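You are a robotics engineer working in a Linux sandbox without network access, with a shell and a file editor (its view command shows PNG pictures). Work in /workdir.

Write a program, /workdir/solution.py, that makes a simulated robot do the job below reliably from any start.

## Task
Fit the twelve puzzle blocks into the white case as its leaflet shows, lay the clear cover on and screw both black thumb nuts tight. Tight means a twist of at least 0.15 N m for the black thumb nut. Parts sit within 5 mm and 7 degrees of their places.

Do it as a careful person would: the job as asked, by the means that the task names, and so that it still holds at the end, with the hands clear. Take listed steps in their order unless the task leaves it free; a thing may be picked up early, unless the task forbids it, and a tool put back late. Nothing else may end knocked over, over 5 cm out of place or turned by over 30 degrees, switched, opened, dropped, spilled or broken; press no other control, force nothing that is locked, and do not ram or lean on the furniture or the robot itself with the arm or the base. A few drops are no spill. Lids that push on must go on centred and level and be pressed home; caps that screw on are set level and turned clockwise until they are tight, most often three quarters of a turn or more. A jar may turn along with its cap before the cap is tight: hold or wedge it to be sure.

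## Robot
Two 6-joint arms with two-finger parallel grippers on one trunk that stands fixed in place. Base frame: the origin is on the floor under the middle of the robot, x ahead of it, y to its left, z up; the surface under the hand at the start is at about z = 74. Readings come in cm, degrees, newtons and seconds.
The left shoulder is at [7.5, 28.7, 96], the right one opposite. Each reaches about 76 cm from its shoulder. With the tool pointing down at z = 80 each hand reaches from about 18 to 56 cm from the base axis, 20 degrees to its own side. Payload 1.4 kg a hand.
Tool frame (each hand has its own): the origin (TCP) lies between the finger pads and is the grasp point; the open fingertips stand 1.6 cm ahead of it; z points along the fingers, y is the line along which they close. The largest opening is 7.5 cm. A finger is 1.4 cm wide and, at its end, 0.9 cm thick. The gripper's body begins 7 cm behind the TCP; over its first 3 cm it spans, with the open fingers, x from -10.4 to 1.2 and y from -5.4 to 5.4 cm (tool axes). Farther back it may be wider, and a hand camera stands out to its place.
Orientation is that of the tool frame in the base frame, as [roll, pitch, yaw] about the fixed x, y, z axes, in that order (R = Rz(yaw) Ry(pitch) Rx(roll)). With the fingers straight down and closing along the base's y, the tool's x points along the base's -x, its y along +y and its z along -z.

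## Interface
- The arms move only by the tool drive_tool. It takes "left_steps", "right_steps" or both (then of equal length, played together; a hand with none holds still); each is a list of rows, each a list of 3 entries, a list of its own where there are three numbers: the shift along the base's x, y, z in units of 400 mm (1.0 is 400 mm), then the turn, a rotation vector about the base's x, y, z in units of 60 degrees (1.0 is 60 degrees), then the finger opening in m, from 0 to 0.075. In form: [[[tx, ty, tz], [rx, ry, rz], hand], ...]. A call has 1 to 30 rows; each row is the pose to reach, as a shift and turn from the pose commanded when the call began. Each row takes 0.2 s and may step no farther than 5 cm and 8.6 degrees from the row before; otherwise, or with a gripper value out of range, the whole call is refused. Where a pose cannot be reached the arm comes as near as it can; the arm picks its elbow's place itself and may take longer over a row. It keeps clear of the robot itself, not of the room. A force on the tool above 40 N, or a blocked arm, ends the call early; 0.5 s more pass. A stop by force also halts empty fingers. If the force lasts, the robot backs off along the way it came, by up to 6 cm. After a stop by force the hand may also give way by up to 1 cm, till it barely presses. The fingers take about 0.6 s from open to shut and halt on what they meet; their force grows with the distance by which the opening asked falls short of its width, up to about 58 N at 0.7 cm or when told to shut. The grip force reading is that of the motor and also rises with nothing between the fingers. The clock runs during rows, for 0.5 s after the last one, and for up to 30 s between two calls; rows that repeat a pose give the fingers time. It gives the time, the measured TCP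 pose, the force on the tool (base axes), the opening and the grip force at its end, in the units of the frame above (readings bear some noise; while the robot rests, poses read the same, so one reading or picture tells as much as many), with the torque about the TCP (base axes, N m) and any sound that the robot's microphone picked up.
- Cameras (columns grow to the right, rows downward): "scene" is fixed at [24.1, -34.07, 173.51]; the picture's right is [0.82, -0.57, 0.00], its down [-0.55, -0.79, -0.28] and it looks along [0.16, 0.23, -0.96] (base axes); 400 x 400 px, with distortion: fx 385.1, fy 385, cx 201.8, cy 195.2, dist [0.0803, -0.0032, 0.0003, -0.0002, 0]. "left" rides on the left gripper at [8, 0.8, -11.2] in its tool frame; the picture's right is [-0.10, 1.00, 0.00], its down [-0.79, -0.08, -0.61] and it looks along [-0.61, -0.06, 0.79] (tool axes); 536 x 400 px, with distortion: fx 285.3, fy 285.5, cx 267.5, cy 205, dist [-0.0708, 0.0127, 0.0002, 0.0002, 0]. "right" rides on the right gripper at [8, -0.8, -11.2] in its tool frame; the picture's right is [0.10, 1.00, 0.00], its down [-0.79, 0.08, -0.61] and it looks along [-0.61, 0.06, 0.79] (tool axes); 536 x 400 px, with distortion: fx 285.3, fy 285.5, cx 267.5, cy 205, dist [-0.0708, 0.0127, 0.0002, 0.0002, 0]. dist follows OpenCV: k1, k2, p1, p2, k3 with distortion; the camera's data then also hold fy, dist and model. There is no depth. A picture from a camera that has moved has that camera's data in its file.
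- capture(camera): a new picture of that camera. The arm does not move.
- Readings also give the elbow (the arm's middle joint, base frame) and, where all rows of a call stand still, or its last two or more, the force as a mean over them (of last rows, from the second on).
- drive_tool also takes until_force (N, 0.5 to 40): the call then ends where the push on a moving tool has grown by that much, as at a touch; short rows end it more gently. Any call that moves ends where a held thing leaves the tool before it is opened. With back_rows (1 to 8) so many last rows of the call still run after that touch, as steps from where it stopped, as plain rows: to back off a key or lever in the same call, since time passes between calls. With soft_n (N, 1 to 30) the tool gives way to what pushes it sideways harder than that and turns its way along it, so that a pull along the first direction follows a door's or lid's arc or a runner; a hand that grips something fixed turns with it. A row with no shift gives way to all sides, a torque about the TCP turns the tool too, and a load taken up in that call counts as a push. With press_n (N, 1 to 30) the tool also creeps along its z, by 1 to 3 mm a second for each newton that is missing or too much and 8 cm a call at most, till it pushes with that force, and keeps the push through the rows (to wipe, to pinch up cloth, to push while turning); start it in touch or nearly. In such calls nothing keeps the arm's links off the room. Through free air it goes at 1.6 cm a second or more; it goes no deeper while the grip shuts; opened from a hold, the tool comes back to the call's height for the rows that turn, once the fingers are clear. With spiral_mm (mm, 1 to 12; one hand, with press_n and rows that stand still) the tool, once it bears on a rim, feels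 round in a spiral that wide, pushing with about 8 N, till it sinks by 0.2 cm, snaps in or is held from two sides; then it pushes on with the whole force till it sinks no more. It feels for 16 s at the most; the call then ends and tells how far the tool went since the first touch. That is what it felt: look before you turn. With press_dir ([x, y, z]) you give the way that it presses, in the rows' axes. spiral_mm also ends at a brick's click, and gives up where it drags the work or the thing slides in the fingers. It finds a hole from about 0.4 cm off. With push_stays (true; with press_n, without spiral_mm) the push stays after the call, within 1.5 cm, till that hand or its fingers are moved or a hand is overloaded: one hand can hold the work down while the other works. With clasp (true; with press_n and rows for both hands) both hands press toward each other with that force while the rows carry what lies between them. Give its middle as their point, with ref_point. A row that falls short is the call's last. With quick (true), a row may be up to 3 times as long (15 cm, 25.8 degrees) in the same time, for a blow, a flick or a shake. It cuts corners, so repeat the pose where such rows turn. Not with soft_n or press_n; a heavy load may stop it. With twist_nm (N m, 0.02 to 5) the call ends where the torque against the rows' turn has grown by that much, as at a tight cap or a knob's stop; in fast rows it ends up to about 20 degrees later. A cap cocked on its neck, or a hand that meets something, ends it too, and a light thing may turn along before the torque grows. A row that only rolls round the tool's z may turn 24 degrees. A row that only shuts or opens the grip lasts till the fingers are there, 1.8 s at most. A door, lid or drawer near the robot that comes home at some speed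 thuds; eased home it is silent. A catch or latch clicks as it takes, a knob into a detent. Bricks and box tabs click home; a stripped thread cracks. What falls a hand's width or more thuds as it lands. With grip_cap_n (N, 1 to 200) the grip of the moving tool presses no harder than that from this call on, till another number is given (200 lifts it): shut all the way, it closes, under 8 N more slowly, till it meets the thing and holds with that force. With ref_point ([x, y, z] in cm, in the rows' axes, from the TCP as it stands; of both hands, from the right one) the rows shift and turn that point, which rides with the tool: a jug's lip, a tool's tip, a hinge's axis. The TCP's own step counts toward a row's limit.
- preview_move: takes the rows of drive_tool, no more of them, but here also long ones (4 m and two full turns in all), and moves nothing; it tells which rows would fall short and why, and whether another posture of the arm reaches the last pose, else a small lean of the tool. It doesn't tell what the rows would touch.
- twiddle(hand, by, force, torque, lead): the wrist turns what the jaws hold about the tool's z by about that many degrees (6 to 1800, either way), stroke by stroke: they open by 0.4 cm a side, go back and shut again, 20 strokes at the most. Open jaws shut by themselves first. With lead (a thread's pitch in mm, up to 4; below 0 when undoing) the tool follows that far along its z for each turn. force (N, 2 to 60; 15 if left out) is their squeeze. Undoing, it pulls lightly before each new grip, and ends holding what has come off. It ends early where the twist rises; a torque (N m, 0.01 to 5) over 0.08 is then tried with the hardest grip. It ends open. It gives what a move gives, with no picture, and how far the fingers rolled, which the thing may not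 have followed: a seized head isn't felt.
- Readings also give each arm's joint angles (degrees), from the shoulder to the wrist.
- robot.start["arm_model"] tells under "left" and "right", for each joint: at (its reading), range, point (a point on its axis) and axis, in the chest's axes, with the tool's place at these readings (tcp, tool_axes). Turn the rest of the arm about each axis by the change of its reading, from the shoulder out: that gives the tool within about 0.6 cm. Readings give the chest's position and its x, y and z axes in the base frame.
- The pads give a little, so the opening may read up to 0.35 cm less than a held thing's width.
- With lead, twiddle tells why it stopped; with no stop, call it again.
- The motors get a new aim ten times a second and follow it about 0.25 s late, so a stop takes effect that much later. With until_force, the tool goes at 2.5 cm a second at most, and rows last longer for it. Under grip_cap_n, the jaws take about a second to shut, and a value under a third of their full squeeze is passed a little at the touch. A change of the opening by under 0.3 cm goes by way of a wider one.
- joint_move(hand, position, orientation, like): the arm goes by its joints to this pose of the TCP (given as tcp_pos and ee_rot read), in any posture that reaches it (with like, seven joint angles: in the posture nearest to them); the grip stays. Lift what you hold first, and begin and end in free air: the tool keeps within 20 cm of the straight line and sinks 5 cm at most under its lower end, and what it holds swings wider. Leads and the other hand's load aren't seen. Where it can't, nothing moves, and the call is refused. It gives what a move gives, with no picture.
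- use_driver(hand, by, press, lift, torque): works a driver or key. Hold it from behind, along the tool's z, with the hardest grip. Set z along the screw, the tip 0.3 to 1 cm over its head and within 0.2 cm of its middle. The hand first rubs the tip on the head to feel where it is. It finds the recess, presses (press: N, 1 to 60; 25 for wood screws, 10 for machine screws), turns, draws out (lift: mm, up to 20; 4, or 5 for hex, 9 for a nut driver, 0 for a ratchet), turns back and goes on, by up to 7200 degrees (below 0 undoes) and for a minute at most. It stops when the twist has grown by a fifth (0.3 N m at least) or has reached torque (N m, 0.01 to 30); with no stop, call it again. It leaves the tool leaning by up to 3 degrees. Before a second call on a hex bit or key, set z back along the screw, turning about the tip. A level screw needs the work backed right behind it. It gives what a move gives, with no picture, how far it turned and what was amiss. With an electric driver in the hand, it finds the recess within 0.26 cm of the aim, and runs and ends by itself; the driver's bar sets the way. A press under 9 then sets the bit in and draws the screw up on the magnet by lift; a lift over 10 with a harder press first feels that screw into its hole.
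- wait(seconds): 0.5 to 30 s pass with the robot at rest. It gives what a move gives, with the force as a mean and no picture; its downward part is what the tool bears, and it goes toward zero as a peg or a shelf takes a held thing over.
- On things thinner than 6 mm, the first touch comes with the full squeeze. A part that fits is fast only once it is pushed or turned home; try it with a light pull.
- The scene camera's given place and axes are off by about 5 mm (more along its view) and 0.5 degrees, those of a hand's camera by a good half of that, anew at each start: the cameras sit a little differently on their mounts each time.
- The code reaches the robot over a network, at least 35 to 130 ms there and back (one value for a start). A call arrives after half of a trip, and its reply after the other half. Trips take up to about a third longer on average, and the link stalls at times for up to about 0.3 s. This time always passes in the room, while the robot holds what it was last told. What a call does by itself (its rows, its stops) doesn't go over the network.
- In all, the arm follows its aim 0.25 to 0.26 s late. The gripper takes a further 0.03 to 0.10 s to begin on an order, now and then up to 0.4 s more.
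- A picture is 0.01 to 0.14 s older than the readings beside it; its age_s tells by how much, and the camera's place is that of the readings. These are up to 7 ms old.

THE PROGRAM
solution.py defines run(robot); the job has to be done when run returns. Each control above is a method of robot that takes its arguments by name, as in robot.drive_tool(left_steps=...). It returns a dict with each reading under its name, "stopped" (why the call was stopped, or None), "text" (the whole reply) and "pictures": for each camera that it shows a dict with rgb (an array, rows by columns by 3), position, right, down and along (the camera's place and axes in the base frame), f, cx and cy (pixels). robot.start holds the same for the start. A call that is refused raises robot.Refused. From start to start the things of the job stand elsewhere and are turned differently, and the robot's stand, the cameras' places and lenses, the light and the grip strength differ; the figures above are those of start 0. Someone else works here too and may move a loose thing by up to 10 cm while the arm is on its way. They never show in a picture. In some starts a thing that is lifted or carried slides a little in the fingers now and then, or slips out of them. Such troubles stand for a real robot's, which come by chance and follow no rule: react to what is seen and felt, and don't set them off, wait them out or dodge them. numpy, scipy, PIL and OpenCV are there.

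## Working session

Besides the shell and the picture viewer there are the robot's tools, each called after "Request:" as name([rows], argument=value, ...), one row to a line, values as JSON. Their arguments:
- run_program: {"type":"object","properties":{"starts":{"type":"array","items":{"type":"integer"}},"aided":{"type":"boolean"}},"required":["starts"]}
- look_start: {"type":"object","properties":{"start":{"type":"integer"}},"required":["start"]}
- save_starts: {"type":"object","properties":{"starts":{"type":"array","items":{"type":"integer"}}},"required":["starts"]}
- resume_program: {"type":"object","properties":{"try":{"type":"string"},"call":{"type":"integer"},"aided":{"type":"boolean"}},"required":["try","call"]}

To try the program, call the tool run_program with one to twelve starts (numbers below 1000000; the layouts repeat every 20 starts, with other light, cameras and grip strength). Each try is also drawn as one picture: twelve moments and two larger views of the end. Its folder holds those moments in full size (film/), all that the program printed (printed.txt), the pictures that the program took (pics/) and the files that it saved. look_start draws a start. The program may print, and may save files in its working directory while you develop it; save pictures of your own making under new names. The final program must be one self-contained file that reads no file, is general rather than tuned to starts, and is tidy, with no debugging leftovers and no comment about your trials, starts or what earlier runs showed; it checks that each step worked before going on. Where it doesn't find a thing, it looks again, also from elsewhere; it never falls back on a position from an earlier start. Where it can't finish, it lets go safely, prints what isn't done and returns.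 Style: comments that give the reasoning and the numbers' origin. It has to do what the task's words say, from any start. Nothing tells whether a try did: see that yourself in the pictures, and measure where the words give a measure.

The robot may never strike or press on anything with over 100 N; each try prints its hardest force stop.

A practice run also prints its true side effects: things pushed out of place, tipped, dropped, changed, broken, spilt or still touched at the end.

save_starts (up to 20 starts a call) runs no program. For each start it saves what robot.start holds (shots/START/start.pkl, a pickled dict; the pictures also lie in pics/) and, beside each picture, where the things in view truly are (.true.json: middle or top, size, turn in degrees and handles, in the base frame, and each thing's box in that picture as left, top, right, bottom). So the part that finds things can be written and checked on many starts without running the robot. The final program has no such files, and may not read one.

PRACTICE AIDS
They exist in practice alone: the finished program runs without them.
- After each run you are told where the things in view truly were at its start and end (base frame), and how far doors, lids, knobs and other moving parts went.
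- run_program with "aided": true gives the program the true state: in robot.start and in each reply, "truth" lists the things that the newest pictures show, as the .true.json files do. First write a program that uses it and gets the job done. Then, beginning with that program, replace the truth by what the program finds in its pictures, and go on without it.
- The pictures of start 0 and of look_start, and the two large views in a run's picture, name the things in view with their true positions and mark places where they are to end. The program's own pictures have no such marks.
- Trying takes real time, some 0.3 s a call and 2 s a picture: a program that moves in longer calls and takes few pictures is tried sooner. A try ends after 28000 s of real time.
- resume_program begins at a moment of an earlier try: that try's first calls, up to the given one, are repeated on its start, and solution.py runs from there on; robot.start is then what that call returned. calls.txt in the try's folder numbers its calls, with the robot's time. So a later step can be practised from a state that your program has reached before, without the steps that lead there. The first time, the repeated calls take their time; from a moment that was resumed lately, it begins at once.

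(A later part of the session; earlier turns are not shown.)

```bash
cd /workdir; cat s/f_plan*
```

```text
# ------------------------------------------------------------------------------------ planning

def hand_points(opening):
    """Points over the hand in the tool frame, each with the room that it needs round it.

    The fingers are taken 1.4 cm wide and 0.7 cm thick at least, which is what they feel like.
    From 1 cm above the tip, their sloping backs catch on things 1.1 cm sooner than it looks.
    """
    points = []
    for z in TIP, 1.25, 0.9, 0.55, 0.1, -0.4, -1, -2, -3, -4, -5, -6:
        back, thickness = (np.interp(-z, -FINGER[:, 0], FINGER[:, i]) for i in (1, 3))
        back = min(back - 1.2 * (z < 0.6), -0.7)
        for x in np.linspace(back, 0.7, 7 if -1 < z < 0.6 else 4):
            points += [[x, s * (opening / 2 + y), z, 0.15 * max(0, -z - 1)]
                       for s in (-1, 1) for y in (0, max(thickness, 0.7))]
    palm = grid(np.linspace(-10.4, 1.2, 5), np.linspace(-5.4, 5.4, 5), [-7, -10], [0.7])
    # The camera's housing was felt out against the bench; it is given 0.8 cm more.
    camera = [[8.5, -1.5, -12.3, 2.5], [8.5, 1.5, -12.3, 2.5], [4, 0, -13, 3]]
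    motor = [[-4.4, 0, -13, 5.5], [-4.4, 0, -17, 5.5]]
    return np.vstack([points, palm.reshape(-1, 4), camera, motor])


HAND_SHUT = hand_points(0)
HAND_GROWTH = hand_points(1) - HAND_SHUT


PARKED_HAND = Shape(BLACK, [[[-11, -6, -30], [11, 6, 2]]])
# The robot keeps its hands off its own trunk: mostly behind x = 9, and never ahead of x = 16.
TRUNK = Shape(WHITE, [[[-20, -40, 0], [9, 40, 22]]])


def parking(arm, bench):
    """Out of the other arm's way. The rack leaves less room on the left than there is on the right."""
    y = -38 if arm.side == 'right' else 24 if bench is None else np.clip(bench[1, 3] + 35, 24, 42)
    return pose(rz(bearing([22, y] - SHOULDERS[arm.side][:2])) @ DOWN, (22, y, 97))


class Obstacles:
    """Everything that an arm has to keep clear of, but for some things."""

    def __init__(self, world, arm, without=()):
        other = world.arms[arm is world.arms[0]]
        self.bodies = world.fixtures() + world.solids(without) + [
            (PARKED_HAND, parking(other, world.bench)), (TRUNK, level(0, 0, TABLE))]
        self.inverses = [inverse(T) for _, T in self.bodies]
        self.middles = np.array([T[:3, 3] for _, T in self.bodies])
        self.radii = np.array([shape.radius + np.abs([shape.low[2], shape.high[2]]).max()
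                               for shape, _ in self.bodies])

    def room(self, points, needed=0, most=2.0):
        """The least distance from some points to any obstacle, up to most."""
        needed = np.broadcast_to(needed, len(points))
        near = np.linalg.norm(points[:, None] - self.middles, axis=2) - needed[:, None] \
            < self.radii + most
        for i in np.nonzero(near.any(0))[0]:
            local = apply(self.inverses[i], points[near[:, i]])
            most = min(most, (self.bodies[i][0].distances(local) - needed[near[:, i]]).min())
        return most

    def clearance(self, arm, q, tool, opening, load=None):
        """Room left round an arm in a pose. A load is a set of points in the tool frame."""
        hand = HAND_SHUT + opening * HAND_GROWTH
        elbow, pitch, yaw = joint_points(arm.side, q + arm.errors[:6])
        points = np.vstack([apply(tool, hand[:, :3]), np.linspace(elbow, pitch, 5), yaw])
        needed = np.r_[hand[:, 3], [5.0] * 6]
        if load is not None:
            points, needed = np.vstack([points, apply(tool, load)]), np.r_[needed, np.zeros(len(load))]
        return min(self.room(points, needed), (points[:, 2] - needed).min() - TABLE)

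    def lowest(self, arm, tool, opening):
        """How far above a tool pose the fingers have to stay, to open without touching anything."""
        q, height = backward(arm.side, tool), 0
        while height < 3:
            lack = 0.08 - self.clearance(arm, q, shifted(tool, height * UP), opening)
            if lack < 0.005:
                break
            height += max(lack, 0.1)
        return height

    def route(self, arm, goal, opening, load):
        """Joint readings for a way to a tool pose that keeps 1.5 cm of room, or None.

        Ways are grown from both ends till they meet: first up, then back, and then at random.
        """
        points = None if load is None else apply(load.local, surface_points(load.shape))
        ends = [(arm.q, arm.pose), (arm.joints_for(goal), goal)]
        # Near either end the room can be no more than it is there.
        rooms = [self.clearance(arm, q, T, opening, points) - 0.15 for q, T in ends]

        def free(q):
            T = arm.true_pose(q, arm.errors)
            needed = min(1.5, *(room + 0.1 * distance(T, end) for room, (_, end) in zip(rooms, ends)))
            return self.clearance(arm, q, T, opening, points) >= needed

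        def passable(a, b):
            checks = np.linspace(a, b, 2 * len(joint_line(arm.side, a, b)))[1:]
            return all(map(free, [*checks[3::5], *checks]))

        def straightened(corners):
            path = []
            while len(corners) > 1:
                k = next((k for k in range(len(corners) - 1, 1, -1) if passable(corners[0], corners[k])), 1)
                path += joint_line(arm.side, corners[0], corners[k])
                corners = corners[k:]
            return path

        if joint_margin(ends[1][0]) < 1 or rooms[1] < -0.4:
            return None
        if passable(arm.q, ends[1][0]):
            return joint_line(arm.side, arm.q, ends[1][0])
        trees, random = [[[q]] for q, _ in ends], np.random.default_rng(int(abs(arm.q.sum()) * 1e3))
        for k in range(800):
            tree, other = trees[k % 2], trees[1 - k % 2]
            way = tree[-1 if k < 10 else random.integers(len(tree))]
            T = arm.true_pose(way[-1], arm.errors)
            back = unit((SHOULDERS[arm.side] - T[:3, 3]) * [1, 1, 0])
            step = np.r_[2.5 * UP if k < 4 else 5 * back if k < 10 else 2 * back + UP, 0, 0, 0]
            q = arm.joints_for(nudged(T, step + (k >= 10) * random.normal(0, [3, 3, 2, 0.1, 0.1, 0.4])))
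            if joint_margin(q) > 2 and passable(way[-1], q):
                tree.append(way + [q])
                for rest in sorted(other, key=lambda rest: np.linalg.norm(rest[-1] - q))[:3]:
                    if passable(q, rest[-1]):
                        return straightened((tree[-1] + rest[::-1])[::-1 if k % 2 else 1])
        return None


class Grasp:
    """A way to hold a thing: the tool's pose in the thing's frame, and the width between the pads."""

    def __init__(self, shape, middle, width, yaw, tilt, depth, cost):
        R = rz(yaw) @ ry(-tilt) @ DOWN
        # The pads are to meet the thing round that middle, with their lowest corner at that depth.
        corner = R @ [0.57 * np.sign(tilt), 0, TIP]
        sideways = (R @ [-0.15, 0, TIP - 0.3])[:2]
        self.tool = pose(R, [*(middle - sideways), shape.high[2] - depth - corner[2]])
        self.width, self.yaw, self.tilt, self.depth = width, yaw, tilt, depth
        self.cost = cost + (tilt / 25) ** 2
        self.opening, self.release = min(width + 1.4, 7.5), width + 0.5
        self.stance = None      # how the thing is then to be left, if not lying flat

    def holds(self, opening, within=0.45):
        """The pads give, so on hard things the opening reads 0.12 cm under the width."""
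        return abs(opening + 0.12 - self.width) < within

    def clears(self, block):
        return all(block.distances(apply(self.tool, (HAND_SHUT + w * HAND_GROWTH)[:, :3])).min() > 0.12
                   for w in (self.width + 0.3, self.opening))


TILTS = (0, 12, -12, -24, 22, 32, 42, 52)       # leaning the fingers outward adds 20 cm of reach
HOOK = 0.45     # how deep the fingertips go down behind a block that is out of reach for a grip


def bite(tilt):
    """How deep the fingers go down a block: little, as they cannot follow it into a full case."""
    return np.clip(0.7 + (abs(tilt) - 12) / 60, 0.7, 1.2)


def block_grasps(block):
    """Grasps across every straight run of cells."""
    for yaw in 0, 90, 180, 270:
        turn = rz(yaw)[:2, :2]
        cells = np.round(block.cells @ turn, 2)         # x along the pads, y from pad to pad
        runs = set()
        for x, y in cells:
            line = set(cells[cells[:, 0] == x, 1])
            low = high = y
            while round(low - CELL, 2) in line:
                low = round(low - CELL, 2)
            while round(high + CELL, 2) in line:
                high = round(high + CELL, 2)
            runs.add((x, low, high))
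        for x, low, high in sorted(runs):
            width = high - low + CELL - 0.1
            for shift, tilt in itertools.product((0, -0.3, 0.3), TILTS if width < 7 else ()):
                off_centre = abs(x + shift - cells[:, 0].mean())
                yield Grasp(block, turn @ [x + shift, (low + high) / 2], width, yaw, tilt, bite(tilt),
                            0.25 * off_centre ** 2 + abs(shift) + 0.3 * (width > 6))


@functools.cache
def grasps_for(shape):
    if isinstance(shape, Block):
        return [grasp for grasp in block_grasps(shape) if grasp.clears(shape)]
    if shape is NUT:
        # Far out, beside the leaflet, only some 10 degrees of headings are both free and in reach.
        return [Grasp(NUT, np.zeros(2), NUT_WIDTH, yaw, tilt, 0.9, 0)
                for tilt in TILTS for yaw in range(0, 360, 5 if tilt > 40 else 15)]
    return [Grasp(COVER, np.zeros(2), 4.4 if yaw % 180 else 1.4, yaw, tilt, 1.4, 0)
            for yaw in (0, 90, 180, 270) for tilt in TILTS]


def end_grasps(block, T):
    """Grasps at an end of the straight block, by which it can be stood on end or laid down from there.

    Let go askew like the others, it would only roll back. On end, its other two faces can be gripped.
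    """
    side, end = np.sign(T[2, :2])
    standing, grasps = abs(T[2, 1]) > 0.8, []
    for end, tilt in itertools.product([end] if standing else (1, -1), (-24, 32, 42, 52)):
        # The hand heads so that it swings through the vertical as that end goes up or down. From
        # 32 degrees it then lies so low that few places have room for it.
        grasp = Grasp(block, np.array([0, 2 * CELL * end]), CELL - 0.1 if standing else BLOCK_HEIGHT,
                      -90 * end * np.sign(tilt), tilt, 1.1, 4 * (tilt == 32))
        if standing:
            grasp.depth = 1.5
        else:
            grasp.tool = roll(side) @ shifted(grasp.tool, (block.high[0] - BLOCK_HEIGHT / 2) * UP)
            grasp.stance = on_end(end)
        grasps.append(grasp)
    return grasps


def righting_grasps(block, T):
    """Grasps by which the hand can swing a toppled block a quarter turn toward upright."""
    if block is BLOCKS['I']:
        return end_grasps(block, T)
    if lean(T) > 125:
        # Overturned, it is taken from its underside, with the hand leaning well over.
        grasps = [copy.copy(grasp) for grasp in grasps_for(block) if not -20 < grasp.tilt < 40]
        for grasp in grasps:
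            grasp.tool = pose(np.diag([1, 1, -1]), BLOCK_HEIGHT * UP) @ grasp.tool @ np.diag([1, -1, 1, 1])
        return grasps
    # On a side, it is taken across its thickness, down to the middle of a highest cell.
    along = unit(np.cross(T[2, :3], UP))
    standing = np.c_[along, -UP, np.cross(UP, along)]
    cells = np.c_[block.cells, np.full(5, BLOCK_HEIGHT / 2)]
    heights, grasps = cells @ standing[:, 2], []
    for cell, yaw, tilt in itertools.product(cells[heights > heights.max() - 0.4], (0, 180), TILTS):
        off_centre = abs((cell - cells.mean(0)) @ along)
        grasp = Grasp(block, np.zeros(2), BLOCK_HEIGHT, yaw, tilt, 1.1, off_centre / 4)
        grasp.tool = pose(standing, cell - 0.9 * standing[:, 2]) @ grasp.tool
        grasps.append(grasp)
    return grasps


def joint_strain(q):
    """What speaks against a posture. A nearly straight elbow has no reach left to correct with."""
    if joint_margin(q) < 3 or q[2] < 29:
        return np.inf
    return (max(0, 20 - joint_margin(q)) / 12) ** 2 + (max(0, 43 - q[2]) / 6) ** 2


def strain(arm, tool, rearmost=16.7):
    """What speaks against working at a tool pose and above it; infinite if it is out of reach."""
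    low, high = (arm.joints_for(shifted(tool, up * UP)) for up in (0, 4.5))
    rear = min(*apply(tool, HAND_SHUT[:, :3])[:, 0] - HAND_SHUT[:, 3], joint_points(arm.side, low)[1, 0] - 5)
    balked = sum(distance(T, tool) < 7 and angle_between(T, tool) < 30 for T in arm.balked)
    return max(joint_strain(low), joint_strain(high)) + max(0, rearmost - rear) ** 2 + 10 * balked


def least_strain(arm, tool):
    """A quick guess at the strain that errs on the low side."""
    return joint_strain(arm.joints_for(tool))


def cheapest(options, guess, cost, limit=np.inf):
    """The least cost under a limit and its option, or (limit, None). Guesses must be low."""
    best = None
    for bound, option in sorted(((guess(*option), option) for option in options), key=lambda pair: pair[0]):
        if bound >= limit:
            break
        found = cost(*option)
        if found < limit:
            limit, best = found, option
    return limit, best


def leaving(thing, spot, room=0.1):
    """The tool's pose for leaving a held thing at a spot on the bench.

    One that was taken askew is levelled only as far as the hand stays off the bench. It then falls flat.
    """
    tool, hand = spot @ inverse(thing.local), HAND_SHUT + (thing.holder.opening + 0.8) * HAND_GROWTH
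    lowest = np.vstack([apply(thing.local, thing.shape.corners), hand[hand[:, 2] > 0, :3]])
    hand[:, 3] += np.where(hand[:, 2] < -6.5, room, 0.1)
    while (apply(tool, hand[:, :3])[:, 2] - hand[:, 3]).min() < TABLE and lean(tool) < 170:
        tool = nudged(tool, np.r_[0, 0, 0, 0.03 * unit(np.cross(UP, tool[:3, 2]))])
        tool = shifted(tool, (TABLE + 0.15 - apply(tool, lowest)[:, 2].min()) * UP)
    return tool


def drawn_back(tool):
    """Clear of a thing that rests on the lower finger, with too little rise to tip it back up."""
    return shifted(tool, tool[:3, 2] * [-3, -3, -1])


class Planner:
    """Chooses the arm and the grasp for a thing, and a stop on the bench if one grasp will not do."""

    def __init__(self, world, thing, failed=(), without=()):
        self.world, self.thing, self.failed = world, thing, failed
        self.obstacles = {arm: Obstacles(world, arm, [thing, *without]) for arm in world.arms}
        grasps = righting_grasps(thing.shape, thing.pose) if thing.toppled else grasps_for(thing.shape)
        self.holds = list(itertools.product(world.arms, grasps))

    @staticmethod
    def guess(arm, grasp, T):
        return grasp.cost / 2 + least_strain(arm, T @ grasp.tool)

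    def on_bench(self, arm, grasp, T):
        """Cost of taking or leaving the thing at a pose."""
        tool = T @ grasp.tool
        room = self.obstacles[arm].clearance(arm, backward(arm.side, tool), tool, grasp.opening)
        if room < 0.2:
            return np.inf
        return (grasp.cost / 2 + strain(arm, tool) + (max(0, 0.7 - room) / 0.4) ** 2
                + self.distrust(arm, grasp))

    def distrust(self, arm, grasp):
        """Holds like those that led to trouble are tried last."""
        return sum(0.7 + 0.7 * (other.tilt == grasp.tilt) + (other is grasp)
                   for thing, hand, other in self.failed
                   if thing is self.thing and hand is arm and other.yaw == grasp.yaw)

    def in_case(self, arm, grasp, T):
        """Cost of leaving the thing at a pose. The less it has to drop, the better."""
        tool = T @ grasp.tool
        height = self.obstacles[arm].lowest(arm, tool, grasp.release)
        if height > 1.25:
            return np.inf
        # A leaning hand sees the case at a flat angle.
        return grasp.cost / 2 + strain(arm, tool) + 1.5 * height ** 2 + (max(grasp.tilt, 0) / 18) ** 2

    def few_best(self, poses, cost):
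        """(cost, arm, grasp) of the ten best holds that differ in arm, heading or tilt."""
        groups = {}
        for (arm, grasp), T in itertools.product(self.holds, poses):
            groups.setdefault((arm, grasp.yaw, grasp.tilt), []).append((arm, grasp, T))
        best = []
        for group in sorted(groups.values(), key=lambda group: group[0][1].tilt ** 2):
            found, option = cheapest(group, self.guess, cost, best[9][0] if len(best) > 9 else np.inf)
            if option:
                best = sorted(best + [(found, *option[:2])], key=lambda entry: entry[0])[:10]
        return best

    def room_at(self, T):
        """Room round the thing if it lay at a pose."""
        return self.obstacles[self.world.arms[0]].room(apply(T, footprint(self.thing.shape) + 0.6 * UP))

    def stops(self):
        """Free poses on the front part of the bench."""
        spots = grid(np.arange(-28, -6, 3), np.arange(-28, 29, 3.5), [0]).reshape(-1, 3)
        poses = [level(*spot, yaw) for spot in apply(self.world.bench, spots) for yaw in range(0, 360, 30)]
        return [T for T in poses if self.room_at(T) > 1]

    def next_move(self, goals):
        """(arm, grasp, where to, whether that is a goal), or None if the thing cannot be taken."""
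        here = self.thing.local
        least, move = cheapest(
            [(*hold, goal) for hold in self.holds for goal in goals],
            lambda arm, grasp, T: self.guess(arm, grasp, here) + self.guess(arm, grasp, T),
            lambda arm, grasp, T: self.on_bench(arm, grasp, here) + self.in_case(arm, grasp, T))
        if least < 3.5:
            return *move, True
        first, second = self.few_best([here], self.on_bench), self.few_best(goals, self.in_case)

        def via(T, cost):
            legs = [cheapest(holds, lambda known, arm, grasp: known + self.guess(arm, grasp, T),
                             lambda known, arm, grasp: known + cost(arm, grasp, T))
                    for holds in (first, second)]
            # The first leg needs no precision, so it counts for less. Where no second leg is to
            # be had, a stop near the case is still a step forward.
            return (2 + 0.5 * legs[0][0] + min(legs[1][0], 50 + distance(T, goals[0]))
                    + distance(T, here) / 100), legs[0][1]

        _, stop = cheapest([(T,) for T in self.stops()], lambda T: via(T, self.guess)[0],
                           lambda T: via(T, self.on_bench)[0] - 0.3, least)
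        if stop:
            return *via(stop[0], self.on_bench)[1][1:], stop[0], False
        return move and (*move, True)

    def any_hold(self, T):
        """(arm, grasp) to take the thing with if it lay at a pose, or None."""
        return cheapest(self.holds, lambda *hold: self.guess(*hold, T),
                        lambda *hold: self.on_bench(*hold, T))[1]

    def any_drag(self):
        """(arm, tool pose, shift) to draw a block along with the shut fingertips, or None.

        They go down behind it if they reach that far. On its top they may slide and tip it over.
        """
        block, here = self.thing.shape, self.thing.local
        if not isinstance(block, Block) or self.thing.in_case:
            return None
        cells, options = apply(here, np.c_[block.cells, np.full(5, BLOCK_HEIGHT - HOOK)]), []
        for arm, turn, tilt, cell in itertools.product(
                self.world.arms, (0, 15, -15, 30, -30, 60, -60, 90, -90), (12, 32, 40, 45, 49), cells):
            yaw = bearing(cell - SHOULDERS[arm.side]) + turn
            R, ahead = tool_at(0, 0, 0, yaw, tilt)[:3, :3], rz(yaw)[:, 0]
            tool = pose(R, cell + ahead - R @ [0.57, 0, TIP])
            while block.distances(apply(inverse(here) @ tool, HAND_SHUT[:, :3])).min() < 0:
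                tool = shifted(tool, 0.15 * ahead)
            options += [(arm, shifted(tool, -short * ahead), -length * ahead, short)
                        for short in (0, 0.3, 0.6) for length in (3.5, 7)]

        def guess(arm, tool, way, short):
            off_centre = (tool[:3, 3] - cells.mean(0)) @ tool[:3, 1]
            return (least_strain(arm, tool) + off_centre ** 2 / 4 + ((180 - lean(tool)) / 35) ** 2
                    + 5 / np.linalg.norm(way) + 12 * short)

        def cost(arm, tool, way, short):
            end = shifted(here, way)
            for share in 1, 0.5, 0:
                T = shifted(tool, share * way)
                if (self.obstacles[arm].clearance(arm, backward(arm.side, T), T, 0) < 0.15
                        or share and self.room_at(shifted(here, share * way)) < 0.2):
                    return np.inf
            if end[0, 3] < self.world.bench[0, 3] - 30:
                return np.inf
            # Where no one drag is enough, the one that brings it nearest is a step forward.
            hold = self.any_hold(end)
            return (guess(arm, tool, way, short) + (strain(arm, tool) + strain(arm, shifted(tool, way))) / 2
                    + (min(self.on_bench(*hold, end), 10) / 2 if hold else
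                       np.linalg.norm(end[:3, 3] - SHOULDERS[arm.side])))

        best = cheapest(options, guess, cost)[1]
        return best and best[:3]

    def resting_place(self, arm, shun=None):
        """A free pose on the bench for the thing as an arm is holding it, away from another thing."""
        thing, origin = self.thing, level(0, 0, TABLE)
        # A hand that lies low finds more places if it stays above the height of the other blocks.
        holds = [inverse(origin) @ leaving(thing, origin, room) for room in (0.1, BLOCK_HEIGHT + 0.4)]

        def guess(tool):
            return (least_strain(arm, tool) + distance(tool, arm.pose) / 20
                    + angle_between(tool, arm.pose) / 120 + lean(tool @ thing.local) / 5)

        def cost(tool):
            room = min(self.obstacles[arm].clearance(arm, backward(arm.side, T), T, arm.opening + 0.8)
                       for T in (tool, drawn_back(tool), shifted(tool, 3.8 * UP)))
            if room < -0.1:
                return np.inf
            return guess(tool) + strain(arm, drawn_back(tool)) + 3 * max(0, 0.5 - room) ** 0.5

        _, best = cheapest([(T @ hold,) for T in self.stops() for hold in holds
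                            if not shun or distance(T, shun.local) > 22], guess, cost)
        if best is None:
            raise Trouble('there is no place to put down the %s' % thing.name)
        return best[0] @ thing.local

    def standing_place(self, arm, grasp):
        """A free pose at which a grasp can stand the straight block on end, for another to take it."""
        again = list(itertools.product(self.world.arms, end_grasps(self.thing.shape, grasp.stance)))

        def both(T, cost):
            return cost(arm, grasp, T) + min(cost(*hold, T) for hold in again) + distance(T, arm.pose) / 50

        _, best = cheapest([(T @ grasp.stance,) for T in self.stops()],
                           lambda T: both(T, self.guess), lambda T: both(T, self.on_bench))
        if best is None:
            raise Trouble('there is no place to stand the %s' % self.thing.name)
        return best[0]

    def strokes(self):
        """The arm, the grasp and the falling headings, 8 degrees apart, for turning a nut."""
        options = []
        for arm, tilt in itertools.product(self.world.arms, (0, 8, 16)):
            grasp = Grasp(NUT, np.zeros(2), NUT_WIDTH, 0, tilt, 0.8, 0)
            middle = self.thing.local[:3, 3]
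            yaws = bearing(middle - SHOULDERS[arm.side]) + np.arange(96, -97, -8)
            costs = np.array([self.on_bench(arm, grasp, level(*middle, yaw)) for yaw in yaws])
            for n, first in itertools.product((21, 16, 11, 8), range(len(yaws))):
                if first + n <= len(yaws):
                    options.append((costs[first:first + n].max() + 42 / n + tilt / 10,
                                    arm, grasp, yaws[first:first + n]))
        cost, *best = min(options, key=lambda option: option[0])
        if cost == np.inf:
            raise Trouble('the %s cannot be turned where it is' % self.thing.name)
        return best
```

```bash
cd /workdir; cat s/g_job*
```

```text
# --------------------------------------------------------------------------- looking and handling

# First looks of the left arm (x, y, z, yaw, tilt, opening); the right one mirrors them. They are
# high and near enough to clear the leaflet and the rack wherever those stand, and they vary all
# joints, which shows up the errors of each.
FIRST_LOOKS = [(24, 22, 97, 0, 0, 7.5), (26, 6, 97, -15, 0, 1.5), (39, 2, 94, 50, 0, 7.5),
               (41, 22, 95, 10, 0, 1.5), (38, 19, 93, -85, 12, 7.5), (41, 10, 91, -10, 18, 4.0)]
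FINGERTIPS = np.array([[0, -1.5, TIP], [0, 1.5, TIP]])


class Worker:
    """The skills that do not depend on what is being built. One arm works while the other waits."""

    def __init__(self, robot):
        self.arms = [Arm(robot, 'left'), Arm(robot, 'right')]
        self.world = World(self.arms)
        self.case, self.things = self.world.case, self.world.things
        self.active = self.grasp = self.attempt = None
        self.failed = []        # (thing, arm, grasp) that led to trouble
        self.pokes = collections.defaultdict(list)              # by block: the ways that were tried
        self.sides = itertools.cycle((0, 30, -30, 15, -15))     # so that no search repeats the last

    @property
    def load(self):
        return next((thing for thing in self.things.values() if thing.holder), None)

    def travel(self, arm, goal, opening=None):
        """Goes to a tool pose through free air, drawing up and back as far as need be."""
        if self.active is not arm:
            self.park()
        self.active, arm.lead = arm, USUAL_LEAD
        opening = arm.aimed_opening if opening is None else opening
        obstacles = Obstacles(self.world, arm)
        path = obstacles.route(arm, goal, max(opening, arm.opening), self.load)
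        if path is None and opening < arm.opening and not self.load:
            arm.grip(opening)       # else the fingers would narrow only on the way
            path = obstacles.route(arm, goal, max(opening, arm.opening), None)
        if path is None:
            arm.balked.append(goal)
            raise Trouble('there is no free way for the %s arm' % arm.side)
        arm.follow(path, opening)

    def park(self):
        if self.active:
            self.travel(self.active, parking(self.active, self.world.bench))
        self.active = None

    def look(self, arm):
        view = arm.picture()
        view.hide_hand()
        self.world.observe(view)
        return view

    def survey(self):
        """Finds the errors of the arms and cameras, and what lies where."""
        views, turn = [], next(self.sides) / 3
        for arm in self.arms:
            arm.slide(parking(arm, None), 3)
        for arm, side in zip(self.arms, (1, -1)):
            own = []
            for x, y, z, yaw, tilt, opening in FIRST_LOOKS:
                arm.swing(tool_at(x, side * y, z, side * (yaw + turn), tilt), opening)
                own.append(arm.picture())
            arm.swing(parking(arm, None))
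            arm.adapt_to(own)
            views.append(own)
        views = [view for pair in zip(*views) for view in pair]
        self.world.take_survey(views)
        if self.case.local is None:
            raise Exhausted('the case was not found')
        self.world.leaflet, self.world.bench = find_bench(views, self.case.local)
        for arm in self.arms:
            arm.swing(parking(arm, self.world.bench))
        return True

    def find(self, thing):
        """Looks over the bench, from where the thing was last, till it is found."""
        spots = apply(self.world.bench, grid((7, -8, -24), (29, -29, 14, -14, 0), [0]).reshape(-1, 3))
        spots = [spot for spot in spots if self.world.within_bench(spot)]
        if thing.local is not None:
            last = thing.local[:3, 3]
            spots = [last] * 3 + sorted(spots, key=lambda spot: np.linalg.norm(spot - last))
        for n, spot in enumerate(2 * spots):
            # What three looks have not shown where it was may well have toppled there.
            gone = n == 3 and not thing.sure and thing.local is not None
            if thing.fallen or gone and thing is not self.case:
                self.examine(thing)
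            if thing.sure:
                return
            self.look_at(spot, next(self.sides))
        if not thing.sure:
            raise Exhausted('the %s was not found' % thing.name)

    def examine(self, thing):
        """Finds out how a thing lies that may have fallen. That takes pictures from several sides."""
        sights = []
        for side in next(self.sides) / 3 + np.array([0, 45, -45]):
            view = self.look_at(thing.local[:3, 3], side)
            sights += [Fit(self.world, view).sight_of(thing)] if view else []
        found = self.world.search_fallen(thing, sights)
        thing.sure, thing.fallen = found is not None, False
        if thing.sure:
            thing.in_case = self.world.near_case(found[:3, 3], 0)
            flat = lean(found) < 8 and found[2, 3] < TABLE + 0.35
            self.world.reset(thing, level(*found[:2, 3], TABLE, heading(found)) if flat else found,
                             0.15, 3, flat)

    def look_at(self, spot, side):
        """Takes a picture, from about that side, with a spot just clear of the shut fingers."""
        shape, leaflet = self.world.fixtures()[0]
        turns = sorted((0, 15, -15, 30, -30, 50, -50), key=lambda turn: abs(turn - side))
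        for arm in sorted(self.arms, key=lambda arm: np.linalg.norm(spot - SHOULDERS[arm.side])):
            obstacles = Obstacles(self.world, arm)
            azimuth = bearing(spot - SHOULDERS[arm.side])
            for away, turn, tilt in itertools.product((25, 33), turns, (5, 18, 30)):
                R = tool_at(0, 0, 0, azimuth + turn, tilt)[:3, :3]
                eye = spot - away * R @ ry(-20) @ UP
                tool = pose(R, eye - R @ arm.mount[:3, 3])
                hidden = cast([(shape, shifted(leaflet, -eye))], (spot - eye)[None])[0][0] < 1
                if not hidden and strain(arm, tool, 14) < 2 \
                        and obstacles.clearance(arm, arm.joints_for(tool), tool, 0) > 1.9:
                    self.travel(arm, tool, 0.3)
                    return self.look(arm)
        return None

    def line_up(self, arm, target, points, within, check):
        """Lands till some points on the tool are near enough to where they would be at target()."""
        for attempt in range(5):
            arm.land(target())
            self.look(arm)
            check()
            note('lined', 10 * (arm.pose - target())[:3, 3], 'miss %.2f' % (10 * arm.miss(target(), points())))
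            if arm.miss(target(), points()) < within * 1.25 ** attempt:
                return
        raise Trouble('the %s hand could not be lined up' % arm.side)

    def come_down_on(self, arm, thing, hold, depth, opening):
        """Brings the tool to a pose in a thing's frame at which the fingers go that deep down it."""
        def above(height):
            return shifted(thing.local @ hold, height * UP)

        def check():
            if not thing.sure or distance(thing.local, planned) > 1 \
                    or angle_between(thing.local, planned) > 10 and not thing.shape.is_round:
                raise Trouble('the %s is not where it was' % thing.name)

        planned = thing.local
        self.travel(arm, above(depth + 3.7), opening)
        self.look(arm)
        check()
        self.line_up(arm, lambda: above(depth + 0.7), lambda: FINGERTIPS, 0.14, check)
        arm.lower(above(0))
        note('down', 10 * (arm.pose - above(0))[:3, 3])
        # Friction now and then leaves the hand up to 5 mm high, which is most of its bite.
        high = (arm.pose - above(0))[2, 3]
        if high > 0.2:
            arm.lead = arm.lead - np.r_[min(high, 0.5) * UP, 0, 0, 0]
            arm.lower(above(0))
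            note('lower', 10 * (arm.pose - above(0))[:3, 3])

    def drag(self, arm, thing, tool, way):
        hold = inverse(thing.local) @ tool
        self.come_down_on(arm, thing, hold, HOOK, 0)
        arm.lower(shifted(thing.local @ hold, way), 0.3)
        note('dragged', 10 * (arm.pose - shifted(thing.local @ hold, way))[:3, 3], arm.force)
        self.world.let_fall(thing, shifted(thing.local, way))
        arm.rise(4)
        self.look(arm)

    def pick(self, arm, thing, grasp):
        self.grasp, self.attempt = grasp, (thing, arm, grasp)
        self.come_down_on(arm, thing, grasp.tool, grasp.depth, grasp.opening)
        if (arm.pose - thing.local @ grasp.tool)[2, 3] > 0.5:
            thing.fallen = True
            raise Trouble('the fingers did not get down round the %s' % thing.name)
        lying = inverse(arm.pose) @ thing.local
        arm.grip(0)
        note('gripped %.2f' % arm.opening)
        if not grasp.holds(arm.opening):
            thing.fallen = True
            raise Trouble('the %s was not gripped' % thing.name)
        # On its side, the straight block looks much as it does upright, but it is 3 mm wider.
        if thing.shape is BLOCKS['I'] and not grasp.holds(arm.opening, 0.15):
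            rolled = max((thing.local @ roll(side) for side in (1, -1)), key=lambda T: T[2, 2])
            self.world.reset(thing, self.world.resting(thing, rolled), 0.15, 3, thing.flat)
            raise Trouble('the %s lies on another face' % thing.name)
        # The pads centre the thing between them and square it up.
        local = pose(grasp.tool[:3, :3].T, lying[:3, 3])
        local[1, 3] = inverse(grasp.tool)[1, 3]
        thing.holder, rise = arm, 2.8 + 1.5 * thing.in_case
        thing.in_case = False
        self.world.reset(thing, local, 0.08, 1, flat=False)
        arm.rise(rise)
        self.look(arm)

    def let_go(self, arm, askew=False):
        """Opens no more than it takes, so the fingers touch no neighbour, and rises."""
        arm.grip(min(self.grasp.release, arm.opening + 0.8))
        if askew:
            arm.slide(drawn_back(arm.pose), 0.4)
        arm.rise(3.8)
        self.look(arm)

    def set_down(self, arm, thing, spot):
        def above(height):
            return shifted(leaving(thing, spot), height * UP)

        self.travel(arm, above(2.5))
        self.look(arm)
        arm.land(above(1))
        arm.lower(above(-0.05))
        left, thing.holder = thing.pose, None
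        if lean(spot) > 85:
            self.world.reset(thing, pose(spot[:3, :3], [*left[:2, 3], spot[2, 3]]), 0.3, 2)
        elif lean(left) > 15:
            self.world.let_fall(thing, left)
        else:
            self.world.reset(thing, level(*left[:2, 3], TABLE, heading(left)), 0.2, 2)
        self.let_go(arm, thing.fallen)

    def fetch(self, thing, goals):
        """Picks a thing up in a way that suits one of its goals in the case; gives arm and goal."""
        for _ in range(8):
            self.find(self.case)
            self.find(thing)
            if thing.toppled:
                self.right(thing)
                continue
            move = Planner(self.world, thing, self.failed).next_move(
                [self.case.local @ goal for goal in goals])
            if move is None:
                self.bring_within_reach(thing)
                continue
            arm, grasp, target, final = move
            goal = inverse(self.case.local) @ target
            note('MOVE', thing.name, arm.side, 'w %.1f yaw %d tilt %d' % (grasp.width, grasp.yaw, grasp.tilt), None if final else target[:2, 3])
            self.pick(arm, thing, grasp)
            if final:
                return arm, goal
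            self.set_down(arm, thing, target)
        raise Exhausted('the %s could not be brought into a hold that suits its place' % thing.name)

    def right(self, block):
        """Turns a toppled block a quarter turn toward upright."""
        planner = Planner(self.world, block, self.failed)
        hold = planner.any_hold(block.local)
        note('RIGHT', block.name, round(lean(block.local)), hold and (hold[0].side, hold[1].tilt))
        if hold is None:
            return self.bring_within_reach(block)
        arm, grasp = hold
        self.pick(arm, block, grasp)
        spot = planner.resting_place(arm) if grasp.stance is None else planner.standing_place(arm, grasp)
        return self.set_down(arm, block, spot)

    def bring_within_reach(self, wanted):
        """Drags a thing that cannot be gripped where it lies, or else clears what is in the way."""
        move = Planner(self.world, wanted).any_drag()
        if move:
            note('MOVE', wanted.name, move[0].side, 'w 0 yaw %d tilt %d' % (bearing(-move[2]), round(180 - lean(move[1]))), 'drag', move[2])
            return self.drag(move[0], wanted, *move[1:])
        others = [thing for thing in self.world.known() if thing not in (wanted, self.case)
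                  and not thing.in_case and distance(thing.local, wanted.local) < 25]
        others.sort(key=lambda thing: distance(thing.local, wanted.local))
        # It may take more than one; the nearest of the fewest that would do goes first.
        for gone in [[thing] for thing in others] + [others[:n] for n in range(2, len(others) + 1)]:
            freed = Planner(self.world, wanted, without=gone)
            if freed.any_hold(wanted.local) or freed.any_drag():
                for thing in gone:
                    planner = Planner(self.world, thing, self.failed)
                    hold = planner.any_hold(thing.local)
                    if hold:
                        arm, grasp = hold
                        note('MOVE', thing.name, arm.side, 'w %.1f yaw %d tilt %d' % (grasp.width, grasp.yaw, grasp.tilt), 'aside')
                        self.pick(arm, thing, grasp)
                        return self.set_down(arm, thing, planner.resting_place(arm, wanted))
        wanted.fallen = True
        raise Trouble('the %s is out of reach' % wanted.name)

    def poke(self, block, start, way):
        """Pushes a block with the shut fingertips: from a point in the case's frame, by a shift in it.

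        False if there is no room for that, or if it has been tried often enough.
        """
        def tool(hold, shift):
            return self.case.local @ shifted(hold, start + shift)

        # The fingers push with their flat front or with a side; their back is sloped.
        holds = {(turn, tilt): pose(R, -R @ [0, 0, TIP]) for turn in (180, 90, -90) for tilt in (0, 12, 22)
                 for R in [tool_at(0, 0, 0, bearing(way) + turn, tilt)[:3, :3]]}
        tried = self.pokes[block]

        def guess(arm, angles):
            return (angles[1] / 12) ** 2 + 2 * tried.count((arm, angles))

        def cost(arm, angles):
            first, last = tool(holds[angles], 0), tool(holds[angles], way * [1, 1, 0])
            room = min(Obstacles(self.world, arm, without).clearance(arm, backward(arm.side, T), T, 0)
                       for without, T in (([], first), ([block], last)))
            cramped = 10 * max(0, 0.3 - room) if room > 0.1 else np.inf
            return guess(arm, angles) + strain(arm, first) + cramped

        _, best = cheapest(list(itertools.product(self.arms, holds)), guess, cost)
        if best is None or len(tried) == 4:
            return False
        tried.append(best)
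        arm, (turn, tilt) = best
        hold = holds[turn, tilt]
        note('POKE', arm.side, start, way)
        # Going by where pushed blocks end up, the fingers' sides reach 1.5 mm farther than their front.
        way = way - 0.15 * (turn != 180) * unit(way) * [1, 1, 0]
        self.travel(arm, tool(hold, 3.5 * UP), 0)
        self.look(arm)
        self.line_up(arm, lambda: tool(hold, 1.5 * UP), lambda: FINGERTIPS / 3, 0.1, lambda: None)
        arm.lower(tool(hold, 0))
        arm.lower(tool(hold, way), 0.1)
        # Friction leaves the hand short, so it aims farther. That is undone before it rises, or a
        # finger that has caught on a neighbour would spring on.
        lead = arm.lead
        for _ in range(3 if way[:2].any() else 0):
            short = (tool(hold, way) - arm.pose)[:3, 3] @ self.case.local[:3, :3] @ unit(way)
            note('short %.2f' % (10 * short))
            if short < 0.04:
                break
            arm.lead = arm.lead + np.r_[self.case.local[:3, :3] @ unit(way) * 0.8 * short, 0, 0, 0]
            arm.lower(tool(hold, way), 0.1)
        arm.lead = lead
        arm.lower(tool(hold, 0.3 * UP))
        arm.rise(3.5)
        self.look(arm)
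        return True

    def recover(self):
        """After trouble, gets back to empty hands in free air."""
        arm, thing = self.active, self.load
        if arm is None:
            return
        if thing and not self.grasp.holds(arm.opening):
            self.world.let_fall(thing, thing.pose)
        if not self.load and arm.aimed_opening < arm.opening - 0.3:
            arm.grip(arm.opening + 0.8)
        if arm.pose[2, 3] < TABLE + 6:
            arm.rise(3.5)
        self.look(arm)
        if self.load:
            self.set_down(arm, thing, Planner(self.world, thing).resting_place(arm))
            # Edges hardly show a shift along a long thing, so it is looked at afresh.
            thing.fallen = True

    def withdraw(self):
        """Ends with empty hands, drawn back. What has no better place is let down where it is."""
        for _ in range(3):
            try:
                self.recover()
                self.park()
                return
            except Trouble as trouble:
                print('Withdrawing is held up, as %s.' % trouble)
            arm, thing = self.active, self.load
            if thing:
                with contextlib.suppress(Trouble):
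                    on_bench = shifted(arm.pose, (TABLE - thing.pose[2, 3]) * UP)
                    arm.follow(arm.line_to(on_bench, 0.4), until_force=10)
                thing.local, thing.holder = thing.pose, None
            with contextlib.suppress(Trouble):
                arm.grip(arm.opening + 1)
                arm.rise(4)
```

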